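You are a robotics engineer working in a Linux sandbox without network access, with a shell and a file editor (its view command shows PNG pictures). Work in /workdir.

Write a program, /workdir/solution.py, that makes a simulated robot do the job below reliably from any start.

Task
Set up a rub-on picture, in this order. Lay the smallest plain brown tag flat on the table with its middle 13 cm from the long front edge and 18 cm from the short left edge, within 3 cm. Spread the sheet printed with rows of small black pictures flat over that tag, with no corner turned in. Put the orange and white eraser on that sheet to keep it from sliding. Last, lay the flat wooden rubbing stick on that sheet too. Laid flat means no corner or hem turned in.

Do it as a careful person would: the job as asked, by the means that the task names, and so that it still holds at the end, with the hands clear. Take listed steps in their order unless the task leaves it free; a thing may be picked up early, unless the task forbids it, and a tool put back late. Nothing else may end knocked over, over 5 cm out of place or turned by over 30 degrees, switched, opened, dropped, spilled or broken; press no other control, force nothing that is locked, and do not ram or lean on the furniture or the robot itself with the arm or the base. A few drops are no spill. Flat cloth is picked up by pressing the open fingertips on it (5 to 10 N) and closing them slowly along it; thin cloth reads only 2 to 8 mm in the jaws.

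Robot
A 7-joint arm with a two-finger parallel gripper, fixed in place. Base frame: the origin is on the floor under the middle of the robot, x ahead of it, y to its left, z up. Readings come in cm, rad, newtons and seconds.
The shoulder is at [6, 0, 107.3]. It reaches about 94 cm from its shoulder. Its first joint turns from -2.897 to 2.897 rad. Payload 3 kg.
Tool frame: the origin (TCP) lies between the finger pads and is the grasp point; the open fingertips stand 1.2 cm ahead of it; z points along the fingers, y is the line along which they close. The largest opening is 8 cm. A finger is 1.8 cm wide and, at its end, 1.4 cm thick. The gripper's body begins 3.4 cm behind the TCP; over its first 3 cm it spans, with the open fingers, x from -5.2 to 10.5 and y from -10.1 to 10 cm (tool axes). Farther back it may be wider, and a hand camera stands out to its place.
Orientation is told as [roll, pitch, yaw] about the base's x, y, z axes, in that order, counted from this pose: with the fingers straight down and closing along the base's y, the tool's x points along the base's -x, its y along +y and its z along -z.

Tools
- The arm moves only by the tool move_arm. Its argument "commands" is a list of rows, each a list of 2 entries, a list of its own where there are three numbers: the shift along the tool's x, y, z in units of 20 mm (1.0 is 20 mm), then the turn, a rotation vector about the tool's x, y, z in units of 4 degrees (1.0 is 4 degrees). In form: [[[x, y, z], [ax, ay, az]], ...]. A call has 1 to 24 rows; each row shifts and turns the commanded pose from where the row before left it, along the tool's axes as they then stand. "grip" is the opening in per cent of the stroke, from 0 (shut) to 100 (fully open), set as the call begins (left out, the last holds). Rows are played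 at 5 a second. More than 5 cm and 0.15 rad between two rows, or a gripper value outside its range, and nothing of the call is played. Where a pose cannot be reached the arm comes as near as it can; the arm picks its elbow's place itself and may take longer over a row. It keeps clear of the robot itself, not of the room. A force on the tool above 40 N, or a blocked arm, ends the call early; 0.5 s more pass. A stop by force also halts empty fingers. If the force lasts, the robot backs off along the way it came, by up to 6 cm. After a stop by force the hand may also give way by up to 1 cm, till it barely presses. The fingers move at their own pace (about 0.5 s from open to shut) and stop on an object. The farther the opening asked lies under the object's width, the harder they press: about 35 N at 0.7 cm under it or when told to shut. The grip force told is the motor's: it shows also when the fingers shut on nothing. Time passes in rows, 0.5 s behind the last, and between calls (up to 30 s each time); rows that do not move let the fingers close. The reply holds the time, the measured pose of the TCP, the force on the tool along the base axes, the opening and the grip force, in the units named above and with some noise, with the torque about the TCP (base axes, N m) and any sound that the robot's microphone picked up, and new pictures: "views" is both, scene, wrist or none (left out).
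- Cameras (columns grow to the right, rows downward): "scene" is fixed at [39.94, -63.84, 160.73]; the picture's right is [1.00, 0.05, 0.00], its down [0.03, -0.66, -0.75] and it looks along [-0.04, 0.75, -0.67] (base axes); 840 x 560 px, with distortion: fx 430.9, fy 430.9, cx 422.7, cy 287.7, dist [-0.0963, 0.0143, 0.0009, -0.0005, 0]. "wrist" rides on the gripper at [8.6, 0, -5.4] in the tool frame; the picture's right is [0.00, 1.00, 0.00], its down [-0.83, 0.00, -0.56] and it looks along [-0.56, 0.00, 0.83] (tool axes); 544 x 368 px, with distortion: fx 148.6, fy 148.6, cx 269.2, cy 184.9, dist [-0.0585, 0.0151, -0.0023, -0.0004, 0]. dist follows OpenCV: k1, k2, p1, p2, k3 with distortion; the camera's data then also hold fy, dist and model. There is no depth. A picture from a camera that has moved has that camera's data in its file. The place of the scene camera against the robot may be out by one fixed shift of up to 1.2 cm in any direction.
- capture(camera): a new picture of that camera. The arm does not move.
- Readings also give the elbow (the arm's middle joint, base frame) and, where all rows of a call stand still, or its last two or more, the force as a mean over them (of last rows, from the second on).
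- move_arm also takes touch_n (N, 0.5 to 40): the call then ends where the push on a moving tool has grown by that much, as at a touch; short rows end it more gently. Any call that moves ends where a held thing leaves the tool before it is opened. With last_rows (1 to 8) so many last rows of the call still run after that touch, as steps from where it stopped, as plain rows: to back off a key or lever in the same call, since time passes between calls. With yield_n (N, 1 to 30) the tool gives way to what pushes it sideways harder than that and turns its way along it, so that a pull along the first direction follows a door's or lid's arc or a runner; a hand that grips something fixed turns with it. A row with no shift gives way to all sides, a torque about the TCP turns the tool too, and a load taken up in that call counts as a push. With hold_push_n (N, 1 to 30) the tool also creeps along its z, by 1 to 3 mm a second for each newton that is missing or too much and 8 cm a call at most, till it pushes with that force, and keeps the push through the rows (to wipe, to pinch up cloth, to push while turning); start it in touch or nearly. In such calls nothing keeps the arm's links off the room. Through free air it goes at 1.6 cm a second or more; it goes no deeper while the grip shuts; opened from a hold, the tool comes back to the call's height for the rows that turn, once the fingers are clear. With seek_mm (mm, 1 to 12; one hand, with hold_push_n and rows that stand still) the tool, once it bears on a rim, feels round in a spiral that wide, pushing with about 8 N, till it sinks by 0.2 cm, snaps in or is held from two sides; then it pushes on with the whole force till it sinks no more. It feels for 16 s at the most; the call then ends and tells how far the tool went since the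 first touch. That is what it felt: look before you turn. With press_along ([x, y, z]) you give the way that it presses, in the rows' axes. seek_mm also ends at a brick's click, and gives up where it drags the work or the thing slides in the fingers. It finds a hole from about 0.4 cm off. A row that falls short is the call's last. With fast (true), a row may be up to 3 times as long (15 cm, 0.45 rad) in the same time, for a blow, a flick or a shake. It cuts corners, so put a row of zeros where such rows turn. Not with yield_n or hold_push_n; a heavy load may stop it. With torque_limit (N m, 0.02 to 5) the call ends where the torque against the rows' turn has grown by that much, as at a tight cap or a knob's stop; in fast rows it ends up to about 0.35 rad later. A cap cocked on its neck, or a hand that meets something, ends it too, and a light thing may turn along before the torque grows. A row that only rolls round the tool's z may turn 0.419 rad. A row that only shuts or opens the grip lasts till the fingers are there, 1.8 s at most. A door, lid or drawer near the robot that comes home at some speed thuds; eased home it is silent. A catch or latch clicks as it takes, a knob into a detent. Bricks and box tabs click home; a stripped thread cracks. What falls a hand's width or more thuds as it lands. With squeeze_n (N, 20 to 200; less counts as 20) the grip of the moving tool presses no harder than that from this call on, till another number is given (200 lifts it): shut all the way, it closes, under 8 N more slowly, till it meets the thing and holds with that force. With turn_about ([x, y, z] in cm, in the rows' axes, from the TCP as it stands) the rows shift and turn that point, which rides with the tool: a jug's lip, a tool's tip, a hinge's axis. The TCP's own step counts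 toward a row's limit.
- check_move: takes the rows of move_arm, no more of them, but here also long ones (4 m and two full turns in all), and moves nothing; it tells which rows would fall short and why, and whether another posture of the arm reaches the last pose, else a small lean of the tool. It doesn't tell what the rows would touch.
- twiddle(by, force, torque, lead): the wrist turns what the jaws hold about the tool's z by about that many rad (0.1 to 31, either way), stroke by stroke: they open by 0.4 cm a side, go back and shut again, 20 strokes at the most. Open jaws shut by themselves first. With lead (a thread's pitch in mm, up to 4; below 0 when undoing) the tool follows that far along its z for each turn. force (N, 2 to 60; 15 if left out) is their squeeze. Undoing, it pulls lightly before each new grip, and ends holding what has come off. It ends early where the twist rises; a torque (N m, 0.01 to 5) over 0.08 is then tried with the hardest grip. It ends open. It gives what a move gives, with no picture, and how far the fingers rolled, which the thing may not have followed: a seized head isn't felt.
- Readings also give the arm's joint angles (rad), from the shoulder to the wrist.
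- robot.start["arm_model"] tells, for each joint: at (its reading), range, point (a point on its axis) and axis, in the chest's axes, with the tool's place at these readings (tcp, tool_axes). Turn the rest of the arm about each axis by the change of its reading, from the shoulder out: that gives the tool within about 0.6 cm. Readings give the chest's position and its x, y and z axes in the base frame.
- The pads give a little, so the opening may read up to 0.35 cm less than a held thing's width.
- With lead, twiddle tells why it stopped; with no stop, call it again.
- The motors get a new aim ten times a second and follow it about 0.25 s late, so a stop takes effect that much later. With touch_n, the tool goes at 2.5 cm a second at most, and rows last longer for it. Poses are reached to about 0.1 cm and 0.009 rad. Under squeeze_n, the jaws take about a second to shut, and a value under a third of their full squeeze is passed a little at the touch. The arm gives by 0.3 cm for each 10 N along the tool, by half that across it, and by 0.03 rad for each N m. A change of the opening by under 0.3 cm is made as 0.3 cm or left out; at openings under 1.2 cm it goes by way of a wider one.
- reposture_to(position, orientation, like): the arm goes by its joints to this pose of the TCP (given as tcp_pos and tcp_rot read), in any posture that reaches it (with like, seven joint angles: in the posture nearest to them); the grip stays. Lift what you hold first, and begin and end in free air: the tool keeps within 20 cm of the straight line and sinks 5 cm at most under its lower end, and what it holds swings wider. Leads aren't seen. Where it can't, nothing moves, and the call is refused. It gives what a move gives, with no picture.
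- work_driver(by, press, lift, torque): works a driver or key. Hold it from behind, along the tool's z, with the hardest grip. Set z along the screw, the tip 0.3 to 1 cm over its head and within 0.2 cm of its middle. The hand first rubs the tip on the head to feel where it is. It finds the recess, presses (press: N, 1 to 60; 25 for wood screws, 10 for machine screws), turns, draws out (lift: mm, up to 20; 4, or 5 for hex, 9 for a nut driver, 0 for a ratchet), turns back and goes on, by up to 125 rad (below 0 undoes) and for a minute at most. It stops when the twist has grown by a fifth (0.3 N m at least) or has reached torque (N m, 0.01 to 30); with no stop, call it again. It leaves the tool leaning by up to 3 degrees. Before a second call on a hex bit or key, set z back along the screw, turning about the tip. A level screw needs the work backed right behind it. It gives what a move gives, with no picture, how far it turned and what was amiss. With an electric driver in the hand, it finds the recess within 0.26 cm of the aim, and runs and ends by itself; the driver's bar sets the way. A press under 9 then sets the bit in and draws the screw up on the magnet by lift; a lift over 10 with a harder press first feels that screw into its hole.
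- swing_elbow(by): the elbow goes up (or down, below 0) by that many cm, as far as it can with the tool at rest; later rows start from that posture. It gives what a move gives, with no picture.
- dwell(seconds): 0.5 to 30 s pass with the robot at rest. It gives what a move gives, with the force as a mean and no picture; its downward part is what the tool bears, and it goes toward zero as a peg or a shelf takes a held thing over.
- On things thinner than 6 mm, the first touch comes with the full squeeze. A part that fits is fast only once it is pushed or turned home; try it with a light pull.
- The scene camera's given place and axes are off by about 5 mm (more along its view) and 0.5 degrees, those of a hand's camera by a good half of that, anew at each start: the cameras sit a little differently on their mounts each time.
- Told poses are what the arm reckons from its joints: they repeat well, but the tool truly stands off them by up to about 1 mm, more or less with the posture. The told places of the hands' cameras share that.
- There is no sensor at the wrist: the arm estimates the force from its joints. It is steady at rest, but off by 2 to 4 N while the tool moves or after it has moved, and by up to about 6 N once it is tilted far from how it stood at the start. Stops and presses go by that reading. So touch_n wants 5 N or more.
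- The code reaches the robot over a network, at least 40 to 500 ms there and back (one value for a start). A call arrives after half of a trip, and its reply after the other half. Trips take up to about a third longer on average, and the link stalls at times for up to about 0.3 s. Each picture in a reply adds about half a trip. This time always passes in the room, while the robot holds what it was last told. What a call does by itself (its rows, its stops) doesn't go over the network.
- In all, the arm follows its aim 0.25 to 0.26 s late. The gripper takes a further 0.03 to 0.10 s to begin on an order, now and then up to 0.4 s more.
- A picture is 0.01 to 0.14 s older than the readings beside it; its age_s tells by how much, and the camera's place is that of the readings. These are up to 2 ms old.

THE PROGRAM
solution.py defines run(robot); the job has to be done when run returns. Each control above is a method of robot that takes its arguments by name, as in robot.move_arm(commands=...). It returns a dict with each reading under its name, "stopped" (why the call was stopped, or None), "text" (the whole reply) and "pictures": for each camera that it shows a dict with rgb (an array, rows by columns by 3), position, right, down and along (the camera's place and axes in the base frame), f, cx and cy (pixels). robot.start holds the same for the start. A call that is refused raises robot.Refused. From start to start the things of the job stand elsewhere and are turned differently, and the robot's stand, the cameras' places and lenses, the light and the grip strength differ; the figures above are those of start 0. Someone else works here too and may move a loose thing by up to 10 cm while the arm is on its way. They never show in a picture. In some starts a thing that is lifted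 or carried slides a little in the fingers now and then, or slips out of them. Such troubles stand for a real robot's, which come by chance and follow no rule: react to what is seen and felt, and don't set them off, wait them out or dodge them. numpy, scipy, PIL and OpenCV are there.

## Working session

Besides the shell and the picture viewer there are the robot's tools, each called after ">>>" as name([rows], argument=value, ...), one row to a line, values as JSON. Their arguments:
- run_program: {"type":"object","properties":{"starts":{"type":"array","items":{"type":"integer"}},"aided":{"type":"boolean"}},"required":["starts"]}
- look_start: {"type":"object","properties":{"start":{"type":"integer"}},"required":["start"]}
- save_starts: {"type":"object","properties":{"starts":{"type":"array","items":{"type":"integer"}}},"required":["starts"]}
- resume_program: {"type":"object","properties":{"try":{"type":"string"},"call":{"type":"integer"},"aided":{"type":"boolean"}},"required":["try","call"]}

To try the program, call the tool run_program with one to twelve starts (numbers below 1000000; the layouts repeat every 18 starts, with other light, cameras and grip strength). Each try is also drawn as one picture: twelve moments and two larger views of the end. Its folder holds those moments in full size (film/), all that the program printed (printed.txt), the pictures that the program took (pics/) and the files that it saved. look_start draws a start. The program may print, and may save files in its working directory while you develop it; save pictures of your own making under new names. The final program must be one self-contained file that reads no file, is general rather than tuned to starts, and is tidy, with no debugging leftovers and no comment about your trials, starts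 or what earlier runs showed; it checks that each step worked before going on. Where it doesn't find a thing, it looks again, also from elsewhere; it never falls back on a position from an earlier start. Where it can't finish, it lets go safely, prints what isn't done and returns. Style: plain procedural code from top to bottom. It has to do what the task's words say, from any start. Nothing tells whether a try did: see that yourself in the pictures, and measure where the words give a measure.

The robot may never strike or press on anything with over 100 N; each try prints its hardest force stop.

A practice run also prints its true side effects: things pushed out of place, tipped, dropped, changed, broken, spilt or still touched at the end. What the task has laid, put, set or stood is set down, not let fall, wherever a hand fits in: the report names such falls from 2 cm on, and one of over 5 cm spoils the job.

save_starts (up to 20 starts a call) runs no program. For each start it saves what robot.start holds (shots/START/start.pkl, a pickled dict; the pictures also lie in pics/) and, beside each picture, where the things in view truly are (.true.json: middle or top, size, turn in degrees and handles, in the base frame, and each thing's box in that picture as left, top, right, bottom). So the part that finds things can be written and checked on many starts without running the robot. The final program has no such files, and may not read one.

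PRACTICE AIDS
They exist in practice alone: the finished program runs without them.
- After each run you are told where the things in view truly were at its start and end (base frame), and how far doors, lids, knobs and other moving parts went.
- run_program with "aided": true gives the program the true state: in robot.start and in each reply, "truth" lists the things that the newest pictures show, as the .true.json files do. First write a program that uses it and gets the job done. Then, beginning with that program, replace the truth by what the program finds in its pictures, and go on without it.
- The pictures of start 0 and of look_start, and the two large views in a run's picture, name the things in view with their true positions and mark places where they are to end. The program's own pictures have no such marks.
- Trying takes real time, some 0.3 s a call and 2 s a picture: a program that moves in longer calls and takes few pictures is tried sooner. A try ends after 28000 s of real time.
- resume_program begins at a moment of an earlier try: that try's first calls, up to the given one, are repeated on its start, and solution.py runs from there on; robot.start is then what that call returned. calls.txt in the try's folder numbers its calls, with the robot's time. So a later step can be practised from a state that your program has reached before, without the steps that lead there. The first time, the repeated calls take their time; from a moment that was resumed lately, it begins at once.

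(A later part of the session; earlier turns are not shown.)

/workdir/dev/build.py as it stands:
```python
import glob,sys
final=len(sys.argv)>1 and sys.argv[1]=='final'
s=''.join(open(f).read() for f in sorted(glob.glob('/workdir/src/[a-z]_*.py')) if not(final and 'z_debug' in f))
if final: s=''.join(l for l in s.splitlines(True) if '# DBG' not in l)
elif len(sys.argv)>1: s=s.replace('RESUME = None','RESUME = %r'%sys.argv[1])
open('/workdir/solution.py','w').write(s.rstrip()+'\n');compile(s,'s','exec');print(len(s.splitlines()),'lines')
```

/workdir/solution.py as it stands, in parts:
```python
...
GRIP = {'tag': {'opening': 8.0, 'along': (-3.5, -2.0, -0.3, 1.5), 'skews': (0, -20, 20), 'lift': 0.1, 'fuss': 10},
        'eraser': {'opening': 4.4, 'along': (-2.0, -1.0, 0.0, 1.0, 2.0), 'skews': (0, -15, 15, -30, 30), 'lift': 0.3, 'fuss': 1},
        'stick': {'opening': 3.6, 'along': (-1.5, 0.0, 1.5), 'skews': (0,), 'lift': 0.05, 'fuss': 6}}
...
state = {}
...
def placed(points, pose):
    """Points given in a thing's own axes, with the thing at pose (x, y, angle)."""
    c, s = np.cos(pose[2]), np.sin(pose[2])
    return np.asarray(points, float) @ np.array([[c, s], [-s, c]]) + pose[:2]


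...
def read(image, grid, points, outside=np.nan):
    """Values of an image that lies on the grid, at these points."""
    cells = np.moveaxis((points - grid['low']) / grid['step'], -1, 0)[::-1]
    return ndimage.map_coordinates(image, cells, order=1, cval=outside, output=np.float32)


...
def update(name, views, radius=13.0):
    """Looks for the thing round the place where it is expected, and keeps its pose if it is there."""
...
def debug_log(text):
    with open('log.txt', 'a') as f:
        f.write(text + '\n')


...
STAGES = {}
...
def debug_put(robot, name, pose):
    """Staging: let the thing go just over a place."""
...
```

```bash
cd /workdir; for s in 109 112 114 120; do echo == $s; grep -E "PLAN|MISHAP|STAGE|staging|force" runs/021_start$s/log.txt | cut -c1-200; done; tail -12 runs/019_start2/solution.py
```

```text
== 109
  #33 note<move t69.4 p[18.05, 13.9, 1.22] yaw124 tilt0 F[1.1, -0.1, 2.3] w0.00/19 q1 1.33 q7 0.01 stopped in row 16: the force on the tool changed by as much as was asked; the commanded po 
  #34 note<move t70.8 p[18.04, 13.91, 1.22] yaw124 tilt0 F[1.5, 0.3, 1.4] w0.00/19 q1 1.33 q7 0.01 stopped in row 2: the force on the tool changed by as much as was asked; the commanded pos 
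STAGE tag
STAGE POSE (20.5, 47, 55)
PLAN tag drag c0.0 off[ 1.3 -2.2] yaw174 tilt6 skew0 from (15.3 45.3 90) to (14.4 22.3 90)
  #44 note<move t97.3 p[17.62, 46.58, 1.62] yaw174 tilt6 F[1.6, -1.3, 0.8] w0.00/20 q1 1.10 q7 -1.10 stopped in row 7: the force on the tool changed by as much as was asked; the commanded pos 
PLAN tag carry c0.2 off[-0.3  0. ] yaw256 tilt0 skew0 from (14.4 25.0 76) to (18.0 13.0 0)
  #58 note<move t129.2 p[14.4, 24.78, 1.21] yaw256 tilt0 F[1.8, -2.1, 0.5] w7.96/0 q1 1.31 q7 -2.36 stopped in row 8: the force on the tool changed by as much as was asked; the commanded pos 
  #63 note<move t142.3 p[17.66, 13.01, 1.28] yaw180 tilt0 F[2.8, -1.5, -0.1] w5.92/20 q1 1.42 q7 -0.96 stopped in row 9: the force on the tool changed by as much as was asked; the commanded pos 
  #77 note<move t169.9 p[17.53, 13.06, 1.21] yaw179 tilt0 F[1.1, 0.0, -0.5] w8.00/0 q1 1.34 q7 -0.95 stopped in row 8: the force on the tool changed by as much as was asked; the commanded pos 
STAGED tag
PLAN tag carry c0.2 off[-0.3  0. ] yaw235 tilt0 skew0 from (20.6 47.1 55) to (18.0 13.0 0)
  #97 note<move t209.3 p[20.48, 46.91, 1.2] yaw234 tilt0 F[0.8, -0.4, -0.8] w8.00/0 q1 1.06 q7 -2.18 stopped in row 7: the force on the tool changed by as much as was asked; the commanded pos 
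  #103 note<move t225.0 p[17.75, 13.04, 1.3] yaw180 tilt0 F[1.3, -0.8, -1.6] w5.92/19 q1 1.38 q7 -0.96 stopped in row 10: the force on the tool changed by as much as was asked; the commanded po 
  #115 note<move t249.9 p[44.74, 16.85, 1.31] yaw197 tilt0 F[2.1, -0.1, 0.5] w8.00/0 q1 0.79 q7 -1.88 stopped in row 5: the force on the tool changed by as much as was asked; the commanded pos 
  #126 note<move t276.7 p[27.28, 13.19, 1.32] yaw180 tilt0 F[1.8, 1.9, 1.9] w8.00/0 q1 1.17 q7 -1.16 stopped in row 6: the force on the tool changed by as much as was asked; the commanded pos 
  #138 note<move t303.1 p[34.77, 13.1, 1.32] yaw180 tilt0 F[2.0, -1.1, 3.1] w8.00/0 q1 1.00 q7 -1.34 stopped in row 6: the force on the tool changed by as much as was asked; the commanded pos 
  #149 note<move t329.9 p[24.16, 4.93, 1.33] yaw90 tilt0 F[2.3, 0.2, 2.2] w8.00/0 q1 1.31 q7 0.57 stopped in row 6: the force on the tool changed by as much as was asked; the commanded pos 
PLAN eraser carry c1.0 off[ 0. -0.] yaw154 tilt0 skew0 from (45.0 39.0 -26) to (15.4 13.4 -90)
  #164 note<move t363.3 p[45.04, 39.01, 1.3] yaw154 tilt0 F[1.2, -0.6, 0.0] w4.40/0 q1 0.73 q7 -1.12 stopped in row 12: the force on the tool changed by as much as was asked; the commanded po 
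  #170 note<move t379.3 p[15.35, 13.45, 1.88] yaw90 tilt0 F[2.2, 0.3, 0.8] w2.12/20 q1 1.16 q7 0.67 stopped in row 8: the force on the tool changed by as much as was asked; the commanded pos 
PLAN stick carry c0.0 off[0. 0.] yaw180 tilt0 skew0 from (62.7 19.9 180) to (21.3 13.4 90)
  #190 note<move t417.0 p[62.49, 19.79, 4.23] yaw180 tilt0 F[1.3, -0.3, 0.0] w3.56/0 q1 0.39 q7 -1.95 stopped in row 5: the force on the tool changed by as much as was asked; the commanded pos 
  #196 note<move t435.2 p[21.33, 13.48, 1.62] yaw90 tilt0 F[1.8, 0.3, 0.4] w0.92/17 q1 0.43 q7 0.48 stopped in row 8: the force on the tool changed by as much as was asked; the commanded pos 
== 112
  #33 note<move t66.7 p[17.94, 13.87, 1.26] yaw118 tilt0 F[-0.2, 0.6, 1.5] w0.00/16 q1 1.07 q7 0.05 stopped in row 15: the force on the tool changed by as much as was asked; the commanded po 
  #34 note<move t67.9 p[17.95, 13.87, 1.26] yaw118 tilt0 F[-1.2, 0.1, 2.2] w0.00/16 q1 1.07 q7 0.05 stopped in row 3: the force on the tool changed by as much as was asked; the commanded pos 
STAGE tag
STAGE POSE (21, 48, 115)
PLAN tag drag c0.0 off[ 1.3 -1.9] yaw162 tilt18 skew0 from (14.9 43.6 90) to (14.2 21.6 90)
  #44 note<move t92.2 p[16.8, 44.8, 1.83] yaw163 tilt18 F[0.8, 2.6, 1.9] w0.00/24 q1 1.00 q7 -0.97 stopped in row 7: the force on the tool changed by as much as was asked; the commanded pos 
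PLAN tag carry c0.2 off[-0.3  0. ] yaw262 tilt0 skew0 from (14.4 24.5 82) to (18.0 13.0 0)
  #58 note<move t122.1 p[14.33, 24.27, 1.21] yaw262 tilt0 F[-1.3, -0.1, 1.2] w8.00/0 q1 1.21 q7 -2.52 stopped in row 9: the force on the tool changed by as much as was asked; the commanded pos 
  #63 note<move t134.7 p[17.76, 13.07, 1.29] yaw180 tilt0 F[-0.8, 1.2, 0.9] w5.92/18 q1 1.41 q7 -1.10 stopped in row 9: the force on the tool changed by as much as was asked; the commanded pos 
  #77 note<move t159.7 p[19.04, 12.97, 1.41] yaw180 tilt18 F[0.1, 0.9, 1.0] w8.00/0 q1 1.44 q7 -1.62 stopped in row 8: the force on the tool changed by as much as was asked; the commanded pos 
STAGED tag
PLAN tag carry c6.9 off[1. 0.] yaw115 tilt18 skew0 from (21.0 48.2 -65) to (18.0 13.0 0)
  #97 note<move t202.2 p[21.28, 47.12, 1.35] yaw114 tilt18 F[-0.7, 1.7, 0.9] w8.00/0 q1 1.05 q7 -0.19 stopped in row 10: the force on the tool changed by as much as was asked; the commanded po 
  #103 note<move t217.7 p[19.02, 12.99, 1.45] yaw180 tilt18 F[0.3, 1.4, 1.1] w5.89/18 q1 0.71 q7 -1.45 stopped in row 10: the force on the tool changed by as much as was asked; the commanded po 
  #115 note<move t239.9 p[44.64, 16.95, 1.3] yaw197 tilt0 F[-0.7, 1.3, 1.1] w8.00/0 q1 0.74 q7 -1.89 stopped in row 6: the force on the tool changed by as much as was asked; the commanded pos 
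  #126 note<move t265.0 p[27.43, 12.92, 1.29] yaw180 tilt0 F[-0.9, -0.8, 1.3] w8.00/0 q1 1.15 q7 -1.25 stopped in row 6: the force on the tool changed by as much as was asked; the commanded pos 
  #138 note<move t289.8 p[34.74, 12.57, 1.3] yaw179 tilt0 F[-0.3, 1.0, 1.7] w8.00/0 q1 0.98 q7 -1.37 stopped in row 5: the force on the tool changed by as much as was asked; the commanded pos 
  #149 note<move t315.1 p[24.26, 4.89, 1.3] yaw89 tilt0 F[-0.1, 0.1, 2.1] w8.00/0 q1 1.15 q7 0.48 stopped in row 6: the force on the tool changed by as much as was asked; the commanded pos 
PLAN eraser carry c1.0 off[ 0. -0.] yaw179 tilt0 skew0 from (30.7 28.4 -1) to (15.7 12.9 -90)
  #164 note<move t345.7 p[30.78, 28.4, 1.45] yaw177 tilt0 F[-0.4, 0.6, 2.4] w4.38/0 q1 0.96 q7 -1.29 stopped in row 11: the force on the tool changed by as much as was asked; the commanded po 
  #170 note<move t359.6 p[15.6, 12.96, 2.04] yaw90 tilt0 F[-0.9, 1.2, 1.9] w2.14/18 q1 1.37 q7 0.53 stopped in row 8: the force on the tool changed by as much as was asked; the commanded pos 
PLAN stick carry c0.0 off[0. 0.] yaw180 tilt0 skew0 from (62.7 20.1 -180) to (21.6 12.9 -90)
  #190 note<move t395.8 p[62.49, 20.06, 4.18] yaw180 tilt0 F[-0.8, -0.6, 1.4] w3.65/0 q1 0.58 q7 -1.92 stopped in row 7: the force on the tool changed by as much as was asked; the commanded pos 
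  #196 note<move t413.6 p[21.52, 13.04, 1.59] yaw270 tilt0 F[-1.7, 0.5, 1.8] w0.90/20 q1 0.96 q7 -2.65 stopped in row 8: the force on the tool changed by as much as was asked; the commanded pos 
== 114
  #33 note<move t63.4 p[17.96, 14.05, 1.17] yaw118 tilt0 F[-0.6, -0.2, 1.9] w0.00/30 q1 1.23 q7 0.02 stopped in row 16: the force on the tool changed by as much as was asked; the commanded po 
  #34 note<move t64.7 p[17.96, 14.05, 1.16] yaw118 tilt0 F[-0.3, -0.2, 1.6] w0.00/30 q1 1.23 q7 0.02 stopped in row 3: the force on the tool changed by as much as was asked; the commanded pos 
STAGE tag
STAGE POSE (19, 47.5, 70)
PLAN tag drag c0.0 off[-0. -2.] yaw126 tilt0 skew0 from (13.5 33.6 90) to (14.5 22.6 90)
  #44 note<move t89.5 p[15.45, 33.53, 1.49] yaw126 tilt0 F[0.2, -0.2, 2.6] w0.00/32 q1 1.19 q7 -0.24 stopped in row 7: the force on the tool changed by as much as was asked; the commanded pos 
PLAN tag carry c0.2 off[-0.3  0. ] yaw267 tilt0 skew0 from (14.5 25.4 87) to (18.0 13.0 0)
  #57 note<move t116.8 p[14.51, 25.25, 1.2] yaw266 tilt0 F[0.4, 0.1, 2.6] w7.99/0 q1 1.20 q7 -2.60 stopped in row 9: the force on the tool changed by as much as was asked; the commanded pos 
  #62 note<move t129.5 p[17.64, 13.03, 1.33] yaw180 tilt0 F[0.5, 0.2, 2.3] w5.90/20 q1 1.42 q7 -1.10 stopped in row 9: the force on the tool changed by as much as was asked; the commanded pos 
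  #76 note<move t155.8 p[17.83, 12.92, 1.49] yaw180 tilt27 F[-0.6, 0.2, 2.5] w7.99/0 q1 1.76 q7 -0.80 stopped in row 8: the force on the tool changed by as much as was asked; the commanded pos 
STAGED tag
PLAN tag carry c3.6 off[-0.  0.] yaw250 tilt27 skew0 from (19.1 47.4 70) to (18.0 13.0 0)
  #96 note<move t192.4 p[18.99, 47.29, 1.5] yaw250 tilt27 F[0.2, 0.0, 0.7] w7.99/0 q1 1.25 q7 -2.33 stopped in row 9: the force on the tool changed by as much as was asked; the commanded pos 
  #102 note<move t207.8 p[17.94, 13.03, 1.58] yaw180 tilt27 F[0.2, 0.4, 2.2] w5.88/20 q1 1.94 q7 -0.87 stopped in row 9: the force on the tool changed by as much as was asked; the commanded pos 
  #114 note<move t230.6 p[44.55, 17.02, 1.29] yaw197 tilt0 F[0.4, 0.3, 1.6] w7.99/0 q1 0.74 q7 -1.88 stopped in row 6: the force on the tool changed by as much as was asked; the commanded pos 
  #125 note<move t255.3 p[27.63, 12.91, 1.31] yaw180 tilt0 F[0.5, -0.1, 1.2] w7.99/0 q1 1.10 q7 -1.24 stopped in row 7: the force on the tool changed by as much as was asked; the commanded pos 
  #137 note<move t279.8 p[35.12, 12.61, 1.3] yaw179 tilt0 F[0.7, 0.2, 1.7] w7.99/0 q1 0.99 q7 -1.38 stopped in row 6: the force on the tool changed by as much as was asked; the commanded pos 
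  #148 note<move t304.7 p[24.57, 4.83, 1.3] yaw90 tilt0 F[0.3, -0.2, 2.6] w7.99/0 q1 1.16 q7 0.46 stopped in row 6: the force on the tool changed by as much as was asked; the commanded pos 
PLAN eraser carry c1.0 off[0. 0.] yaw241 tilt0 skew0 from (56.3 36.3 -119) to (16.0 12.8 -91)
  #163 note<move t335.4 p[56.19, 36.43, 1.3] yaw240 tilt0 F[0.3, -1.3, 1.7] w4.39/0 q1 0.57 q7 -2.77 stopped in row 13: the force on the tool changed by as much as was asked; the commanded po 
  #169 note<move t350.6 p[16.07, 12.89, 1.87] yaw269 tilt0 F[0.9, 0.5, 1.6] w2.14/21 q1 0.87 q7 -2.48 stopped in row 9: the force on the tool changed by as much as was asked; the commanded pos 
PLAN stick carry c0.0 off[0. 0.] yaw-0 tilt0 skew0 from (62.6 20.0 -0) to (21.8 12.7 88)
  #189 note<move t387.1 p[62.83, 20.2, 4.21] yaw0 tilt0 F[1.0, 0.2, 1.7] w3.55/0 q1 0.59 q7 1.20 stopped in row 7: the force on the tool changed by as much as was asked; the commanded pos 
  #195 note<move t405.1 p[21.82, 12.72, 1.59] yaw88 tilt0 F[0.1, 0.2, 2.1] w0.89/27 q1 0.97 q7 0.51 stopped in row 8: the force on the tool changed by as much as was asked; the commanded pos 
== 120
  #33 note<move t64.7 p[17.98, 13.87, 1.46] yaw123 tilt0 F[0.3, 0.5, 3.8] w0.00/31 q1 1.36 q7 -0.01 stopped in row 14: the force on the tool changed by as much as was asked; the commanded po 
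  #34 note<move t66.0 p[17.97, 13.86, 1.46] yaw123 tilt0 F[-0.5, 0.6, 4.1] w0.00/31 q1 1.36 q7 -0.01 stopped in row 3: the force on the tool changed by as much as was asked; the commanded pos 
STAGE tag
STAGE POSE (21, 48, 115)
PLAN tag drag c0.0 off[ 1.4 -2. ] yaw151 tilt12 skew0 from (14.5 38.9 91) to (14.5 21.9 91)
  #44 note<move t90.5 p[16.78, 40.23, 1.7] yaw151 tilt12 F[-0.3, 1.3, 4.9] w0.00/31 q1 1.18 q7 -0.64 stopped in row 8: the force on the tool changed by as much as was asked; the commanded pos 
PLAN tag carry c0.2 off[-0.3  0. ] yaw265 tilt0 skew0 from (14.6 24.8 85) to (18.0 13.0 0)
  #57 note<move t119.0 p[14.67, 24.6, 1.18] yaw265 tilt0 F[-1.0, 0.3, 2.2] w7.99/0 q1 1.26 q7 -2.50 stopped in row 9: the force on the tool changed by as much as was asked; the commanded pos 
  #62 note<move t131.6 p[17.63, 13.11, 1.29] yaw180 tilt0 F[0.5, 0.9, 0.8] w5.90/19 q1 1.54 q7 -1.04 stopped in row 10: the force on the tool changed by as much as was asked; the commanded po 
  #76 note<move t156.4 p[14.77, 12.95, 1.41] yaw180 tilt18 F[-1.4, 0.5, 3.0] w7.99/0 q1 1.66 q7 -0.78 stopped in row 8: the force on the tool changed by as much as was asked; the commanded pos 
staging: a move was stopped: stopped in row 8: the held thing left the tool; the commanded pose is now the measured one
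  #92 note<move t190.1 p[16.32, 26.08, 1.4] yaw117 tilt18 F[-1.3, -0.5, 3.5] w7.99/0 q1 1.31 q7 0.02 stopped in row 9: the force on the tool changed by as much as was asked; the commanded pos 
STAGED tag
PLAN tag carry c7.5 off[-3.  0.] yaw296 tilt18 skew0 from (20.8 48.6 116) to (18.0 13.0 0)
  #111 note<move t224.5 p[22.11, 45.91, 1.41] yaw295 tilt18 F[-0.8, 2.0, 1.5] w7.99/0 q1 0.88 q7 -3.12 stopped in row 9: the force on the tool changed by as much as was asked; the commanded pos 
MISHAP a move was stopped: stopped in row 5: the held thing left the tool; the commanded pose is now the measured one
PLAN tag carry c2.7 off[0.2 0. ] yaw294 tilt18 skew0 from (18.8 43.5 114) to (18.0 13.0 0)
  #126 note<move t250.1 p[18.74, 43.71, 1.41] yaw294 tilt18 F[-0.3, 1.5, 0.8] w7.99/0 q1 0.93 q7 -3.05 stopped in row 8: the force on the tool passed its limit at 40 N (the readings are from af 
  #132 note<move t266.3 p[18.16, 13.02, 1.39] yaw180 tilt18 F[-2.2, 1.0, 3.0] w5.90/20 q1 1.33 q7 -0.73 stopped in row 10: the force on the tool changed by as much as was asked; the commanded po 
  #144 note<move t290.0 p[44.85, 16.91, 1.31] yaw197 tilt0 F[-0.4, 0.4, 1.6] w7.99/0 q1 0.83 q7 -1.79 stopped in row 6: the force on the tool changed by as much as was asked; the commanded pos 
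  #155 note<move t315.1 p[27.36, 13.11, 1.29] yaw180 tilt0 F[-2.6, 1.1, 4.1] w7.99/0 q1 1.13 q7 -1.13 stopped in row 6: the force on the tool changed by as much as was asked; the commanded pos 
  #167 note<move t339.0 p[34.8, 12.88, 1.27] yaw180 tilt0 F[-0.3, 0.7, 4.2] w7.99/0 q1 1.03 q7 -1.27 stopped in row 6: the force on the tool changed by as much as was asked; the commanded pos 
  #178 note<move t363.8 p[24.03, 4.87, 1.3] yaw90 tilt0 F[-0.7, 0.4, 3.1] w7.99/0 q1 1.22 q7 0.56 stopped in row 6: the force on the tool changed by as much as was asked; the commanded pos 
PLAN eraser carry c0.0 off[ 0. -0.] yaw115 tilt0 skew0 from (60.3 30.4 -65) to (15.6 13.4 -90)
  #193 note<move t397.0 p[60.26, 30.19, 1.18] yaw116 tilt0 F[-1.7, 0.5, 3.4] w4.39/0 q1 0.60 q7 -0.61 stopped in row 13: the force on the tool changed by as much as was asked; the commanded po 
  #199 note<move t411.6 p[15.55, 13.48, 1.76] yaw90 tilt0 F[0.0, -0.1, 3.8] w2.12/20 q1 1.21 q7 0.67 stopped in row 9: the force on the tool changed by as much as was asked; the commanded pos 
PLAN stick carry c0.0 off[0. 0.] yaw0 tilt0 skew0 from (62.8 20.1 0) to (21.2 13.7 92)
  #219 note<move t451.9 p[62.74, 20.05, 4.18] yaw0 tilt0 F[-2.0, 0.6, 2.2] w3.60/0 q1 0.71 q7 1.29 stopped in row 7: the force on the tool changed by as much as was asked; the commanded pos 
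MISHAP a move was stopped: stopped in row 16: the held thing left the tool; the commanded pose is now the measured one
PLAN stick carry c0.0 off[0. 0.] yaw6 tilt0 skew0 from (52.9 9.3 6) to (21.2 13.7 92)
  #234 note<move t488.8 p[52.84, 9.33, 1.22] yaw5 tilt0 F[0.0, 1.4, 2.4] w3.64/0 q1 0.64 q7 1.40 stopped in row 8: the force on the tool changed by as much as was asked; the commanded pos 
  #240 note<move t503.9 p[21.21, 13.72, 1.59] yaw92 tilt0 F[-1.8, 1.7, 4.8] w0.90/24 q1 0.99 q7 0.57 stopped in row 8: the force on the tool changed by as much as was asked; the commanded pos 

def _k():
    return int(abs(state['origin'][1] / 3.5)) % 4


def _stage2(robot):
    sheet = state['things']['sheet']['pose']
    k = _k()
    pose = np.append(placed((0, -7.4 - [0.8, 1.5, 2.3, 1.5][k]), sheet), sheet[2] + [0.0, 0.05, -0.1, 0.6][k])
    debug_log('staging to %s' % pose)
    debug_put(robot, 'stick', pose)
STAGES.update(stick=_stage2)
```

```bash
cd /workdir; grep -n -A14 "PLAN tag carry c2.7" runs/021_start120/log.txt | cut -c1-230; sed -n '124,130p' runs/021_start120/calls.txt | cut -c1-400; ls runs/021_start120/pics | sed -n '30,70p' | tr '\n' ' '
```

```text
168:PLAN tag carry c2.7 off[0.2 0. ] yaw294 tilt18 skew0 from (18.8 43.5 114) to (18.0 13.0 0)
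169-  #120 note<fly t241.6 p[19.73, 41.12, 22.74] yaw294 tilt18 F[-2.9, 0.9, 0.2] w7.99/0 q1 0.92 q7 -3.09  
170-  #121 note<move t243.2 p[18.72, 43.67, 9.5] yaw294 tilt18 F[-1.9, 2.4, 2.6] w7.99/0 q1 0.94 q7 -3.06  
171-  #122 note<rest t244.1 p[18.67, 43.69, 9.41] yaw294 tilt18 F[-1.4, 2.1, 2.1] w7.99/0 q1 0.94 q7 -3.06  
172-    see tag (18.8 43.5 114) b0.0 s1.06 truth (18.8 43.4 115)
173-  #123 note<move t245.4 p[18.73, 43.71, 4.27] yaw294 tilt18 F[-1.5, -0.2, 3.3] w7.99/0 q1 0.93 q7 -3.05  
174-  #124 note<rest t246.3 p[18.79, 43.72, 4.23] yaw294 tilt18 F[-1.6, 0.1, 2.9] w7.99/0 q1 0.93 q7 -3.05  
175-    see tag (18.8 43.5 114) b0.0 s0.96 truth (18.8 43.4 115)
176-  #125 note<move t247.8 p[18.74, 43.73, 2.52] yaw294 tilt18 F[0.3, 1.6, 3.6] w7.99/0 q1 0.93 q7 -3.04  
177-  #126 note<move t250.1 p[18.74, 43.71, 1.41] yaw294 tilt18 F[-0.3, 1.5, 0.8] w7.99/0 q1 0.93 q7 -3.05 stopped in row 8: the force on the tool passed its limit at 40 N (the readings are from af 
178-  #127 note<move t250.9 p[18.78, 43.69, 1.51] yaw294 tilt18 F[0.9, 2.5, -0.1] w7.99/0 q1 0.93 q7 -3.04  
179-  #128 note<rest t253.7 p[18.77, 43.69, 1.5] yaw294 tilt18 F[0.9, 2.5, 0.0] w5.90/20 q1 0.93 q7 -3.04  
180-  #129 note<move t255.0 p[18.75, 43.69, 2.85] yaw294 tilt18 F[-0.2, 1.8, -1.4] w5.90/19 q1 0.93 q7 -3.04  
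181-  #130 note<move t260.4 p[16.81, 23.7, 3.05] yaw221 tilt11 F[-0.5, 1.4, 1.2] w5.90/20 q1 1.15 q7 -1.54  
182-  #131 note<move t263.7 p[18.19, 12.88, 2.85] yaw180 tilt18 F[-1.8, 1.8, 2.4] w5.90/20 q1 1.34 q7 -0.73  
124 246.3 s move_arm
125 247.8 s move_arm
126 250.1 s move_arm
127 250.9 s move_arm
128 253.7 s move_arm
129 255.0 s move_arm
130 260.4 s move_arm
033_wrist.png 035_wrist.json 035_wrist.png 038_wrist.json 038_wrist.png 048_wrist.json 048_wrist.png 052_wrist.json 052_wrist.png 054_wrist.json 054_wrist.png 065_wrist.json 065_wrist.png 069_wrist.json 069_wrist.png 071_wrist.json 071_wrist.png 087_wrist.json 087_wrist.png 089_wrist.json 089_wrist.png 093_wrist.json 093_wrist.png 095_wrist.json 095_wrist.png 108_wrist.json 108_wrist.png 112_wrist.json 112_wrist.png 114_wrist.json 114_wrist.png 128_wrist.json 128_wrist.png 130_wrist.json 130_wrist.png 133_wrist.json 133_wrist.png 136_wrist.json 136_wrist.png 147_wrist.json 147_wrist.png 
```

```bash
cd /workdir; python dev/build.py; cat >> solution.py <<'EOF'


def _k():
    return int(abs(state['origin'][1] / 3.5)) % 4


def _stage2(robot):
    sheet = state['things']['sheet']['pose']
    k = _k()
    pose = np.append(placed((0, -7.4 - [0.8, 1.5, 2.3, 1.5][k]), sheet), sheet[2] + [0.0, 0.05, -0.1, 0.6][k])
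    debug_log('staging to %s' % pose)
    debug_put(robot, 'stick', pose)


def _stage1(robot):
    GRIP['tag']['skews'] = (20,) if _k() % 2 else (-20,)


STAGES.update(stick=_stage2, tag=_stage1)
EOF
```

```text
1684 lines
```

>>> run_program(starts=[2,116,121,125], aided=true)

```text
start 2: the program ran to its end; ended at 563 s after 241 calls; force stops 0; side effects: none; picture: runs/022_start2/film.png
truly, at the start (base frame, cm): small tag middle [17.5, 67.5, 90.1], turned -45.0 degrees; near left table corner top [14.1, 52.3, 90.0], turned -45.0 degrees; rub-on transfer sheet middle [36.0, 36.1, 90.0], its own corners [[24.6, 30.3, 90.1], [37.7, 23.3, 90.0], [47.5, 41.9, 90.0], [34.4, 48.8, 90.1]], 100% lying open; eraser middle [49.3, 48.4, 90.6], turned 5.0 degrees; wooden rubbing stick middle [50.9, 25.5, 93.1], turned -45.0 degrees; cotton rag middle [38.1, 60.7, 90.1], its own corners [[27.3, 63.8, 90.1], [42.2, 50.6, 90.1], [42.6, 50.8, 90.3], [27.6, 63.7, 90.3]], 53% lying open; mister button middle [22.2, 76.7, 103.4], slid to -0.0 (shut 0.0, open 0.7); sanding block middle [50.9, 25.5, 91.5], turned 45.0 degrees; water mister middle [22.2, 76.7, 96.0], turned -45.0 degrees; sponge middle [51.2, 66.8, 91.6]
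truly, at the end (base frame, cm): small tag middle [13.9, 52.6, 90.1], turned -135.0 degrees; near left table corner top [14.1, 52.3, 90.0], turned -45.0 degrees; rub-on transfer sheet middle [14.0, 52.7, 90.2], its own corners [[1.3, 50.7, 90.0], [11.7, 40.1, 90.0], [26.7, 54.8, 90.0], [16.3, 65.4, 90.0]], 100% lying open; eraser middle [12.3, 54.4, 90.9], turned 44.0 degrees; wooden rubbing stick middle [16.3, 50.4, 90.4], turned -136.0 degrees; cotton rag middle [38.1, 60.7, 90.1], its own corners [[27.3, 63.8, 90.1], [42.2, 50.6, 90.1], [42.6, 50.8, 90.3], [27.6, 63.7, 90.3]], 53% lying open; water mister middle [22.2, 76.7, 96.0], turned -45.0 degrees
truly, parts that move: mister button slides from 0 (shut) to 7 (open) mm: -0 at the start, -0 to -0 on the way, -0 at the end
mishap: the fingers missed the tag
mishap: the stick is not where it was
Done.

start 116: the program ran to its end; ended at 498 s after 218 calls; force stops 0; side effects: none; picture: runs/022_start116/film.png
truly, at the start (base frame, cm): small tag middle [23.5, 66.5, 90.1], turned -45.0 degrees; near left table corner top [14.1, 52.3, 90.0], turned -45.0 degrees; rub-on transfer sheet middle [36.1, 36.1, 90.0], its own corners [[24.6, 30.3, 90.1], [37.7, 23.3, 90.0], [47.5, 41.9, 90.0], [34.5, 48.8, 90.1]], 100% lying open; eraser middle [61.4, 62.5, 90.6], turned 163.0 degrees; wooden rubbing stick middle [50.9, 25.5, 93.1], turned -45.0 degrees; sanding block middle [50.9, 25.5, 91.5], turned 45.0 degrees; cotton rag middle [38.1, 60.7, 90.1], its own corners [[27.3, 63.7, 90.1], [42.2, 50.5, 90.1], [42.6, 50.8, 90.3], [27.6, 63.7, 90.3]], 53% lying open
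truly, at the end (base frame, cm): small tag middle [14.1, 52.5, 90.1], turned -134.0 degrees; near left table corner top [14.1, 52.3, 90.0], turned -45.0 degrees; rub-on transfer sheet middle [14.0, 52.1, 90.2], its own corners [[1.4, 49.8, 90.0], [11.9, 39.4, 90.0], [26.6, 54.4, 90.0], [16.1, 64.8, 90.0]], 100% lying open; eraser middle [11.5, 53.5, 90.9], turned -135.0 degrees; wooden rubbing stick middle [16.2, 49.8, 90.4], turned -135.0 degrees; mister button middle [22.3, 76.7, 103.4], slid to -0.0 (shut 0.0, open 0.7); cotton rag middle [38.1, 60.7, 90.1], its own corners [[27.3, 63.7, 90.1], [42.2, 50.5, 90.1], [42.6, 50.8, 90.3], [27.6, 63.7, 90.3]], 53% lying open; water mister middle [22.3, 76.7, 96.0], turned -45.0 degrees
truly, parts that move: mister button slides from 0 (shut) to 7 (open) mm: -0 at the start, -0 to -0 on the way, -0 at the end
mishap: the stick is not where it was
Done.

start 121: the program ran to its end; ended at 456 s after 209 calls; force stops 0; side effects: none; picture: runs/022_start121/film.png
truly, at the start (base frame, cm): small tag middle [18.1, 61.0, 90.1], turned -45.0 degrees; near left table corner top [14.1, 45.3, 90.0], turned -45.0 degrees; rub-on transfer sheet middle [36.1, 29.0, 90.0], its own corners [[24.6, 23.2, 90.1], [37.7, 16.3, 90.0], [47.5, 34.8, 90.0], [34.4, 41.7, 90.1]], 100% lying open; eraser middle [66.0, 34.9, 90.6], turned 129.0 degrees; wooden rubbing stick middle [50.9, 18.4, 93.1], turned -45.0 degrees; mister button middle [22.2, 69.7, 103.4], slid to -0.0 (shut 0.0, open 0.7); cotton rag middle [38.1, 53.6, 90.1], its own corners [[27.3, 56.7, 90.1], [42.2, 43.5, 90.1], [42.6, 43.7, 90.3], [27.6, 56.6, 90.3]], 53% lying open; water mister middle [22.2, 69.7, 96.0], turned -45.0 degrees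; sponge middle [51.2, 59.8, 91.6]; sanding block middle [50.9, 18.4, 91.5], turned 45.0 degrees
truly, at the end (base frame, cm): small tag middle [14.6, 45.1, 90.1], turned -135.0 degrees; near left table corner top [14.1, 45.3, 90.0], turned -45.0 degrees; rub-on transfer sheet middle [15.8, 44.0, 90.2], its own corners [[3.2, 41.7, 90.0], [13.7, 31.3, 90.0], [28.5, 46.3, 90.0], [17.9, 56.7, 90.0]], 100% lying open; eraser middle [13.5, 46.8, 90.9], turned 45.0 degrees; wooden rubbing stick middle [18.3, 41.8, 90.4], turned 44.0 degrees; mister button middle [22.2, 69.7, 103.4], slid to -0.0 (shut 0.0, open 0.7); cotton rag middle [38.1, 53.6, 90.1], its own corners [[27.3, 56.7, 90.1], [42.2, 43.5, 90.1], [42.6, 43.7, 90.3], [27.6, 56.6, 90.3]], 53% lying open; water mister middle [22.2, 69.7, 96.0], turned -45.0 degrees; sponge middle [51.2, 59.8, 91.6]
truly, parts that move: mister button slides from 0 (shut) to 7 (open) mm: -0 at the start, -0 to -0 on the way, -0 at the end
mishap: the tag is not where it was
mishap: the stick is not where it was
Done.

start 125: the program ran to its end; ended at 612 s after 235 calls; force stops 0; side effects: none; picture: runs/022_start125/film.png
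truly, at the start (base frame, cm): small tag middle [31.8, 83.4, 90.1], turned -45.0 degrees; near left table corner top [14.1, 59.4, 90.0], turned -45.0 degrees; rub-on transfer sheet middle [36.1, 43.1, 90.0], its own corners [[24.6, 37.3, 90.1], [37.7, 30.4, 90.0], [47.5, 48.9, 90.0], [34.5, 55.9, 90.1]], 100% lying open; eraser middle [54.3, 47.2, 90.6], turned 101.0 degrees; wooden rubbing stick middle [50.9, 32.5, 93.1], turned -45.0 degrees; sanding block middle [50.9, 32.5, 91.5], turned 45.0 degrees
truly, at the end (base frame, cm): small tag middle [14.1, 59.5, 90.1], turned -135.0 degrees; near left table corner top [14.1, 59.4, 90.0], turned -45.0 degrees; rub-on transfer sheet middle [14.3, 59.3, 90.2], its own corners [[1.6, 57.2, 90.0], [12.0, 46.7, 90.0], [27.0, 61.4, 90.0], [16.6, 72.0, 90.0]], 100% lying open; eraser middle [12.6, 61.2, 90.9], turned 45.0 degrees; wooden rubbing stick middle [16.4, 56.7, 90.4], turned 45.0 degrees; mister button middle [22.3, 83.8, 103.4], slid to -0.0 (shut 0.0, open 0.7); cotton rag middle [38.1, 67.7, 90.1], its own corners [[27.3, 70.8, 90.1], [42.2, 57.6, 90.1], [42.6, 57.9, 90.3], [27.6, 70.8, 90.3]], 53% lying open; water mister middle [22.3, 83.8, 96.0], turned -45.0 degrees
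truly, parts that move: mister button slides from 0 (shut) to 7 (open) mm: -0 at the start, -0 to -0 on the way, -0 at the end
mishap: the stick is not where it was
mishap: the stick is not where it was
Done.
```

```bash
cd /workdir; for s in 2 116 121 125; do echo == $s; grep -E "PLAN|MISHAP|STAGE|staging" runs/022_start$s/log.txt | cut -c1-200; done; grep -B14 -A8 "missed the tag" runs/022_start2/log.txt | cut -c1-160;  grep -A200 "STAGED stick" runs/022_start125/log.txt | grep -E "see stick|PLAN|MISHAP"
```

```text
== 2
STAGE tag
STAGED tag
PLAN tag carry c5.6 off[-0.3  0. ] yaw130 tilt0 skew20 from (9.5 26.2 110) to (18.0 13.0 45)
MISHAP the fingers missed the tag
PLAN tag drag c0.0 off[-2. -2.] yaw121 tilt0 skew0 from (13.2 33.2 97) to (15.2 21.2 97)
PLAN tag carry c5.6 off[-0.3  0. ] yaw316 tilt0 skew20 from (14.8 23.0 116) to (18.0 13.0 0)
PLAN eraser carry c0.0 off[0. 0.] yaw50 tilt0 skew0 from (45.5 35.1 50) to (15.0 13.3 89)
STAGE stick
staging to [26.22847116 13.06135266  2.14751027]
staging: a move was stopped: stopped in row 10: the held thing left the tool; the commanded pose is now the measured one
staging: a move was stopped: stopped in row 24: the held thing left the tool; the commanded pose is now the measured one
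staging: a move was stopped: stopped in row 6: the held thing left the tool; the commanded pose is now the measured one
STAGED stick
PLAN stick drag c0.0 off[-1.  0.] yaw123 tilt0 skew0 from (27.0 13.0 123) to (33.0 13.0 123)
MISHAP the stick is not where it was
PLAN stick drag c0.0 off[-1.  0.] yaw123 tilt0 skew0 from (27.0 13.0 123) to (33.0 13.0 123)
PLAN stick carry c0.0 off[0. 0.] yaw124 tilt0 skew0 from (31.3 13.7 124) to (20.5 13.2 89)
== 116
STAGE tag
STAGED tag
PLAN tag drag c0.0 off[ 0. -0.] yaw102 tilt0 skew0 from (14.3 29.5 90) to (14.4 22.5 90)
PLAN tag carry c6.7 off[-2.  0.] yaw311 tilt0 skew20 from (14.3 24.5 111) to (18.0 13.0 0)
PLAN tag carry c5.6 off[-0.3  0. ] yaw220 tilt0 skew20 from (20.3 13.0 20) to (18.0 13.0 0)
PLAN eraser carry c6.8 off[-1.5  0. ] yaw269 tilt18 skew30 from (43.8 53.5 -121) to (15.2 12.8 -90)
STAGE stick
staging to [26.65367686 12.60852643  2.17137986]
STAGED stick
PLAN stick drag c0.0 off[-1.  0.] yaw124 tilt0 skew0 from (26.6 12.4 124) to (32.6 12.4 124)
MISHAP the stick is not where it was
PLAN stick drag c0.0 off[-1.  0.] yaw124 tilt0 skew0 from (26.7 12.2 124) to (32.7 12.2 124)
PLAN stick carry c0.0 off[0. 0.] yaw133 tilt0 skew0 from (31.5 12.0 133) to (21.1 12.6 90)
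== 121
STAGE tag
STAGED tag
PLAN tag carry c6.5 off[-0.3  0. ] yaw130 tilt0 skew20 from (9.4 26.9 110) to (18.0 13.0 45)
MISHAP the tag is not where it was
PLAN tag drag c0.0 off[-0. -2.] yaw115 tilt0 skew0 from (12.9 31.1 91) to (14.0 22.1 91)
PLAN tag carry c6.7 off[-2.  0.] yaw309 tilt0 skew20 from (13.7 24.2 109) to (18.0 13.0 0)
PLAN eraser carry c0.6 off[-1.  0.] yaw172 tilt0 skew0 from (61.5 42.3 172) to (16.1 13.2 90)
STAGE stick
staging to [28.6510083  13.15499575  1.62111265]
STAGED stick
PLAN stick drag c0.0 off[-1.  0.] yaw93 tilt0 skew0 from (28.6 12.9 93) to (31.6 12.9 93)
MISHAP the stick is not where it was
PLAN stick drag c0.0 off[-1.  0.] yaw93 tilt0 skew0 from (28.7 13.0 93) to (31.7 13.0 93)
PLAN stick carry c0.9 off[-1.5  0. ] yaw93 tilt0 skew0 from (30.8 13.3 93) to (23.1 13.3 90)
== 125
STAGE tag
STAGED tag
PLAN tag drag c0.0 off[-0.8 -2. ] yaw162 tilt24 skew0 from (13.2 42.3 90) to (14.3 22.3 90)
PLAN tag drag c0.0 off[0. 0.] yaw87 tilt0 skew0 from (14.2 25.0 87) to (15.2 20.0 87)
PLAN tag carry c5.6 off[-0.3  0. ] yaw306 tilt0 skew20 from (14.9 21.9 106) to (18.0 13.0 0)
PLAN eraser carry c0.0 off[0. 0.] yaw146 tilt0 skew0 from (54.6 32.8 146) to (15.4 12.9 90)
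STAGE stick
staging to [26.85645911 12.89636479  1.62006528]
STAGED stick
PLAN stick drag c0.0 off[-1.  0.] yaw92 tilt0 skew0 from (26.8 12.7 92) to (29.8 12.7 92)
MISHAP the stick is not where it was
PLAN stick drag c0.0 off[-1.  0.] yaw92 tilt0 skew0 from (26.8 12.6 92) to (29.8 12.6 92)
PLAN stick drag c0.0 off[-1.  0.] yaw92 tilt0 skew0 from (28.3 12.7 92) to (31.3 12.7 92)
MISHAP the stick is not where it was
PLAN stick drag c0.0 off[-1.  0.] yaw92 tilt0 skew0 from (28.3 12.6 92) to (31.3 12.6 92)
PLAN stick carry c0.0 off[0. 0.] yaw92 tilt0 skew0 from (30.1 12.6 92) to (21.3 12.9 90)
    see eraser (44.9 35.2 41) b0.0 s0.69 truth (45.5 35.0 50)
    see tag (9.5 26.2 90) b0.0 s0.92 truth (9.5 26.2 90)
PLAN tag carry c5.6 off[-0.3  0. ] yaw130 tilt0 skew20 from (9.5 26.2 110) to (18.0 13.0 45)
  #38 note<fly t91.6 p[9.49, 25.88, 23.04] yaw110 tilt0 F[-0.1, 0.4, -1.0] w8.00/0 q1 1.39 q7 0.27  
  #39 note<move t93.5 p[9.44, 25.85, 9.2] yaw110 tilt0 F[-0.7, -0.2, -0.5] w8.00/0 q1 1.37 q7 0.28  
  #40 note<rest t94.6 p[9.44, 25.82, 9.17] yaw110 tilt0 F[-1.0, -0.1, -0.9] w8.00/0 q1 1.37 q7 0.28  
    see tag (9.4 26.1 90) b0.0 s1.01 truth (9.5 26.2 90)
  #41 note<move t96.2 p[9.41, 25.85, 3.93] yaw110 tilt1 F[-0.5, -0.4, 0.7] w8.00/0 q1 1.36 q7 0.28  
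  #42 note<rest t97.2 p[9.44, 25.88, 3.93] yaw110 tilt0 F[-0.5, -0.3, 0.5] w8.00/0 q1 1.36 q7 0.28  
    see tag (13.4 31.7 -80) b0.0 s0.54 truth (13.2 33.3 98)
  #43 note<move t99.1 p[9.39, 25.75, 2.32] yaw110 tilt0 F[0.1, 0.3, 0.3] w8.00/0 q1 1.36 q7 0.29  
  #44 note<move t101.6 p[9.42, 25.78, 1.43] yaw109 tilt0 F[0.4, -0.1, 0.8] w8.00/0 q1 1.37 q7 0.30 stopped in row 8: the force on the tool changed by as much as
  #45 note<move t102.6 p[9.41, 25.78, 1.48] yaw110 tilt0 F[0.4, 0.4, 0.1] w8.00/0 q1 1.36 q7 0.30  
  #46 note<rest t105.2 p[9.42, 25.78, 1.48] yaw110 tilt0 F[0.4, 0.2, -0.2] w4.96/0 q1 1.36 q7 0.29  
MISHAP the fingers missed the tag
STATE 46
  #47 note<rest t106.9 p[9.42, 25.78, 1.48] yaw110 tilt0 F[0.4, 0.1, -0.2] w7.54/0 q1 1.36 q7 0.29  
  #48 note<move t109.4 p[9.52, 25.83, 22.99] yaw110 tilt0 F[-1.2, 0.6, -0.1] w7.54/0 q1 1.34 q7 0.29  
  #49 note<fly t114.8 p[13.77, 18.16, 22.98] yaw299 tilt30 F[0.5, 0.6, -0.7] w7.54/0 q1 1.49 q7 -3.00  
  #50 note<rest t115.9 p[13.76, 18.15, 22.97] yaw299 tilt30 F[0.3, 0.7, -0.7] w7.94/0 q1 1.49 q7 -3.00  
    see eraser (45.0 35.2 42) b0.0 s0.68 truth (45.5 35.0 50)
    see tag (13.2 33.2 97) b0.0 s0.80 truth (13.2 33.3 98)
PLAN tag drag c0.0 off[-2. -2.] yaw121 tilt0 skew0 from (13.2 33.2 97) to (15.2 21.2 97)
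    see stick (26.8 12.7 92) b0.0 s0.85 truth (26.8 12.8 92)
PLAN stick drag c0.0 off[-1.  0.] yaw92 tilt0 skew0 from (26.8 12.7 92) to (29.8 12.7 92)
    see stick (26.7 12.9 92) b0.0 s0.98 truth (26.8 12.8 92)
    see stick (26.8 10.9 90) b0.0 s0.78 truth (26.8 12.8 92)
MISHAP the stick is not where it was
    see stick (26.8 12.6 92) b0.0 s0.86 truth (26.8 12.8 92)
PLAN stick drag c0.0 off[-1.  0.] yaw92 tilt0 skew0 from (26.8 12.6 92) to (29.8 12.6 92)
    see stick (26.7 12.9 92) b0.0 s0.98 truth (26.8 12.8 92)
    see stick (26.8 10.5 90) b0.0 s0.74 truth (26.8 12.8 92)
    see stick (28.3 12.7 92) b0.0 s0.86 truth (28.3 12.8 92)
PLAN stick drag c0.0 off[-1.  0.] yaw92 tilt0 skew0 from (28.3 12.7 92) to (31.3 12.7 92)
    see stick (28.2 13.0 93) b0.0 s1.00 truth (28.3 12.8 92)
    see stick (28.3 10.9 90) b0.0 s0.77 truth (28.3 12.8 92)
MISHAP the stick is not where it was
    see stick (28.3 12.6 92) b0.0 s0.86 truth (28.3 12.8 92)
PLAN stick drag c0.0 off[-1.  0.] yaw92 tilt0 skew0 from (28.3 12.6 92) to (31.3 12.6 92)
    see stick (28.2 12.9 92) b0.0 s1.01 truth (28.3 12.8 92)
    see stick (28.3 10.9 90) b0.0 s0.75 truth (28.3 12.8 92)
    see stick (30.1 12.6 92) b0.0 s0.88 truth (30.1 12.8 92)
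PLAN stick carry c0.0 off[0. 0.] yaw92 tilt0 skew0 from (30.1 12.6 92) to (21.3 12.9 90)
    see stick (30.1 12.9 92) b0.0 s1.01 truth (30.1 12.8 92)
    see stick (30.0 12.9 92) b0.0 s0.96 truth (30.1 12.8 92)
    see stick (21.2 12.7 90) b0.0 s0.79 truth (21.3 12.6 90)
```

```bash
cd /workdir; python dev/build.py final; cat > dev/lint.py <<'EOF'
import ast,re,collections
s=open('/workdir/solution.py').read();t=ast.parse(s)
loads=collections.Counter(n.id for n in ast.walk(t) if isinstance(n,ast.Name) and isinstance(n.ctx,ast.Load))
for n in t.body:
    names=[]
    if isinstance(n,ast.FunctionDef): names=[n.name]
    elif isinstance(n,ast.Assign): names=[x.id for tg in n.targets for x in ast.walk(tg) if isinstance(x,ast.Name)]
    elif isinstance(n,(ast.Import,ast.ImportFrom)): names=[a.asname or a.name for a in n.names]
    for x in names:
        if not loads[x]: print('unused global',x)
glob=set()
for n in t.body:
    if isinstance(n,ast.FunctionDef): glob.add(n.name)
    elif isinstance(n,ast.Assign): glob|={x.id for tg in n.targets for x in ast.walk(tg) if isinstance(x,ast.Name)}
    elif isinstance(n,(ast.Import,ast.ImportFrom)): glob|={a.asname or a.name for a in n.names}
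import builtins
for f in t.body:
    if isinstance(f,ast.FunctionDef):
        st={n.id for n in ast.walk(f) if isinstance(n,ast.Name) and isinstance(n.ctx,ast.Store)}|{a.arg for a in ast.walk(f) if isinstance(a,ast.arg)}|{g.name for g in ast.walk(f) if isinstance(g,ast.FunctionDef) and g is not f}|{h.name for h in ast.walk(f) if isinstance(h,ast.ExceptHandler) and h.name}
        ld={n.id for n in ast.walk(f) if isinstance(n,ast.Name) and isinstance(n.ctx,ast.Load)}
        for x in st-ld-{'_'}: print('unused local',f.name,x)
        for x in ld-st-glob-set(dir(builtins)): print('UNDEFINED',f.name,x)
        for x in st&glob: print('shadows',f.name,x)
for i,l in enumerate(s.splitlines(),1):
    if len(l)>120: print('long',i,len(l),l.strip()[:60])
print([k for k,c in collections.Counter(re.findall(r"state\['(\w+)'\]",s)).items() if c<2])
print(re.findall(r'debug|DBG|truth|open\(',s))
EOF
python dev/lint.py
```

```text
1530 lines
unused global run
shadows table_corner across
shadows stick_in_space rest
shadows way_up rise
unused local tag_step sheet
long 28 129 'eraser': {'opening': 4.4, 'along': (-2.0, -1.0, 0.0, 1.0, 2
long 583 125 cells = (np.float32(np.concatenate(parts, 1)) - np.float32([
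long 889 123 on_wood = height_under(name, [pose], -0.4)[0] < 0.2 and not 
long 1025 122 orientation=Rotation.from_matrix(turn @ rotation @ FINGERS_D
long 1428 127 if share_under_sheet() > 0 and not tag_on_top(pose, [state['
[]
[]
```

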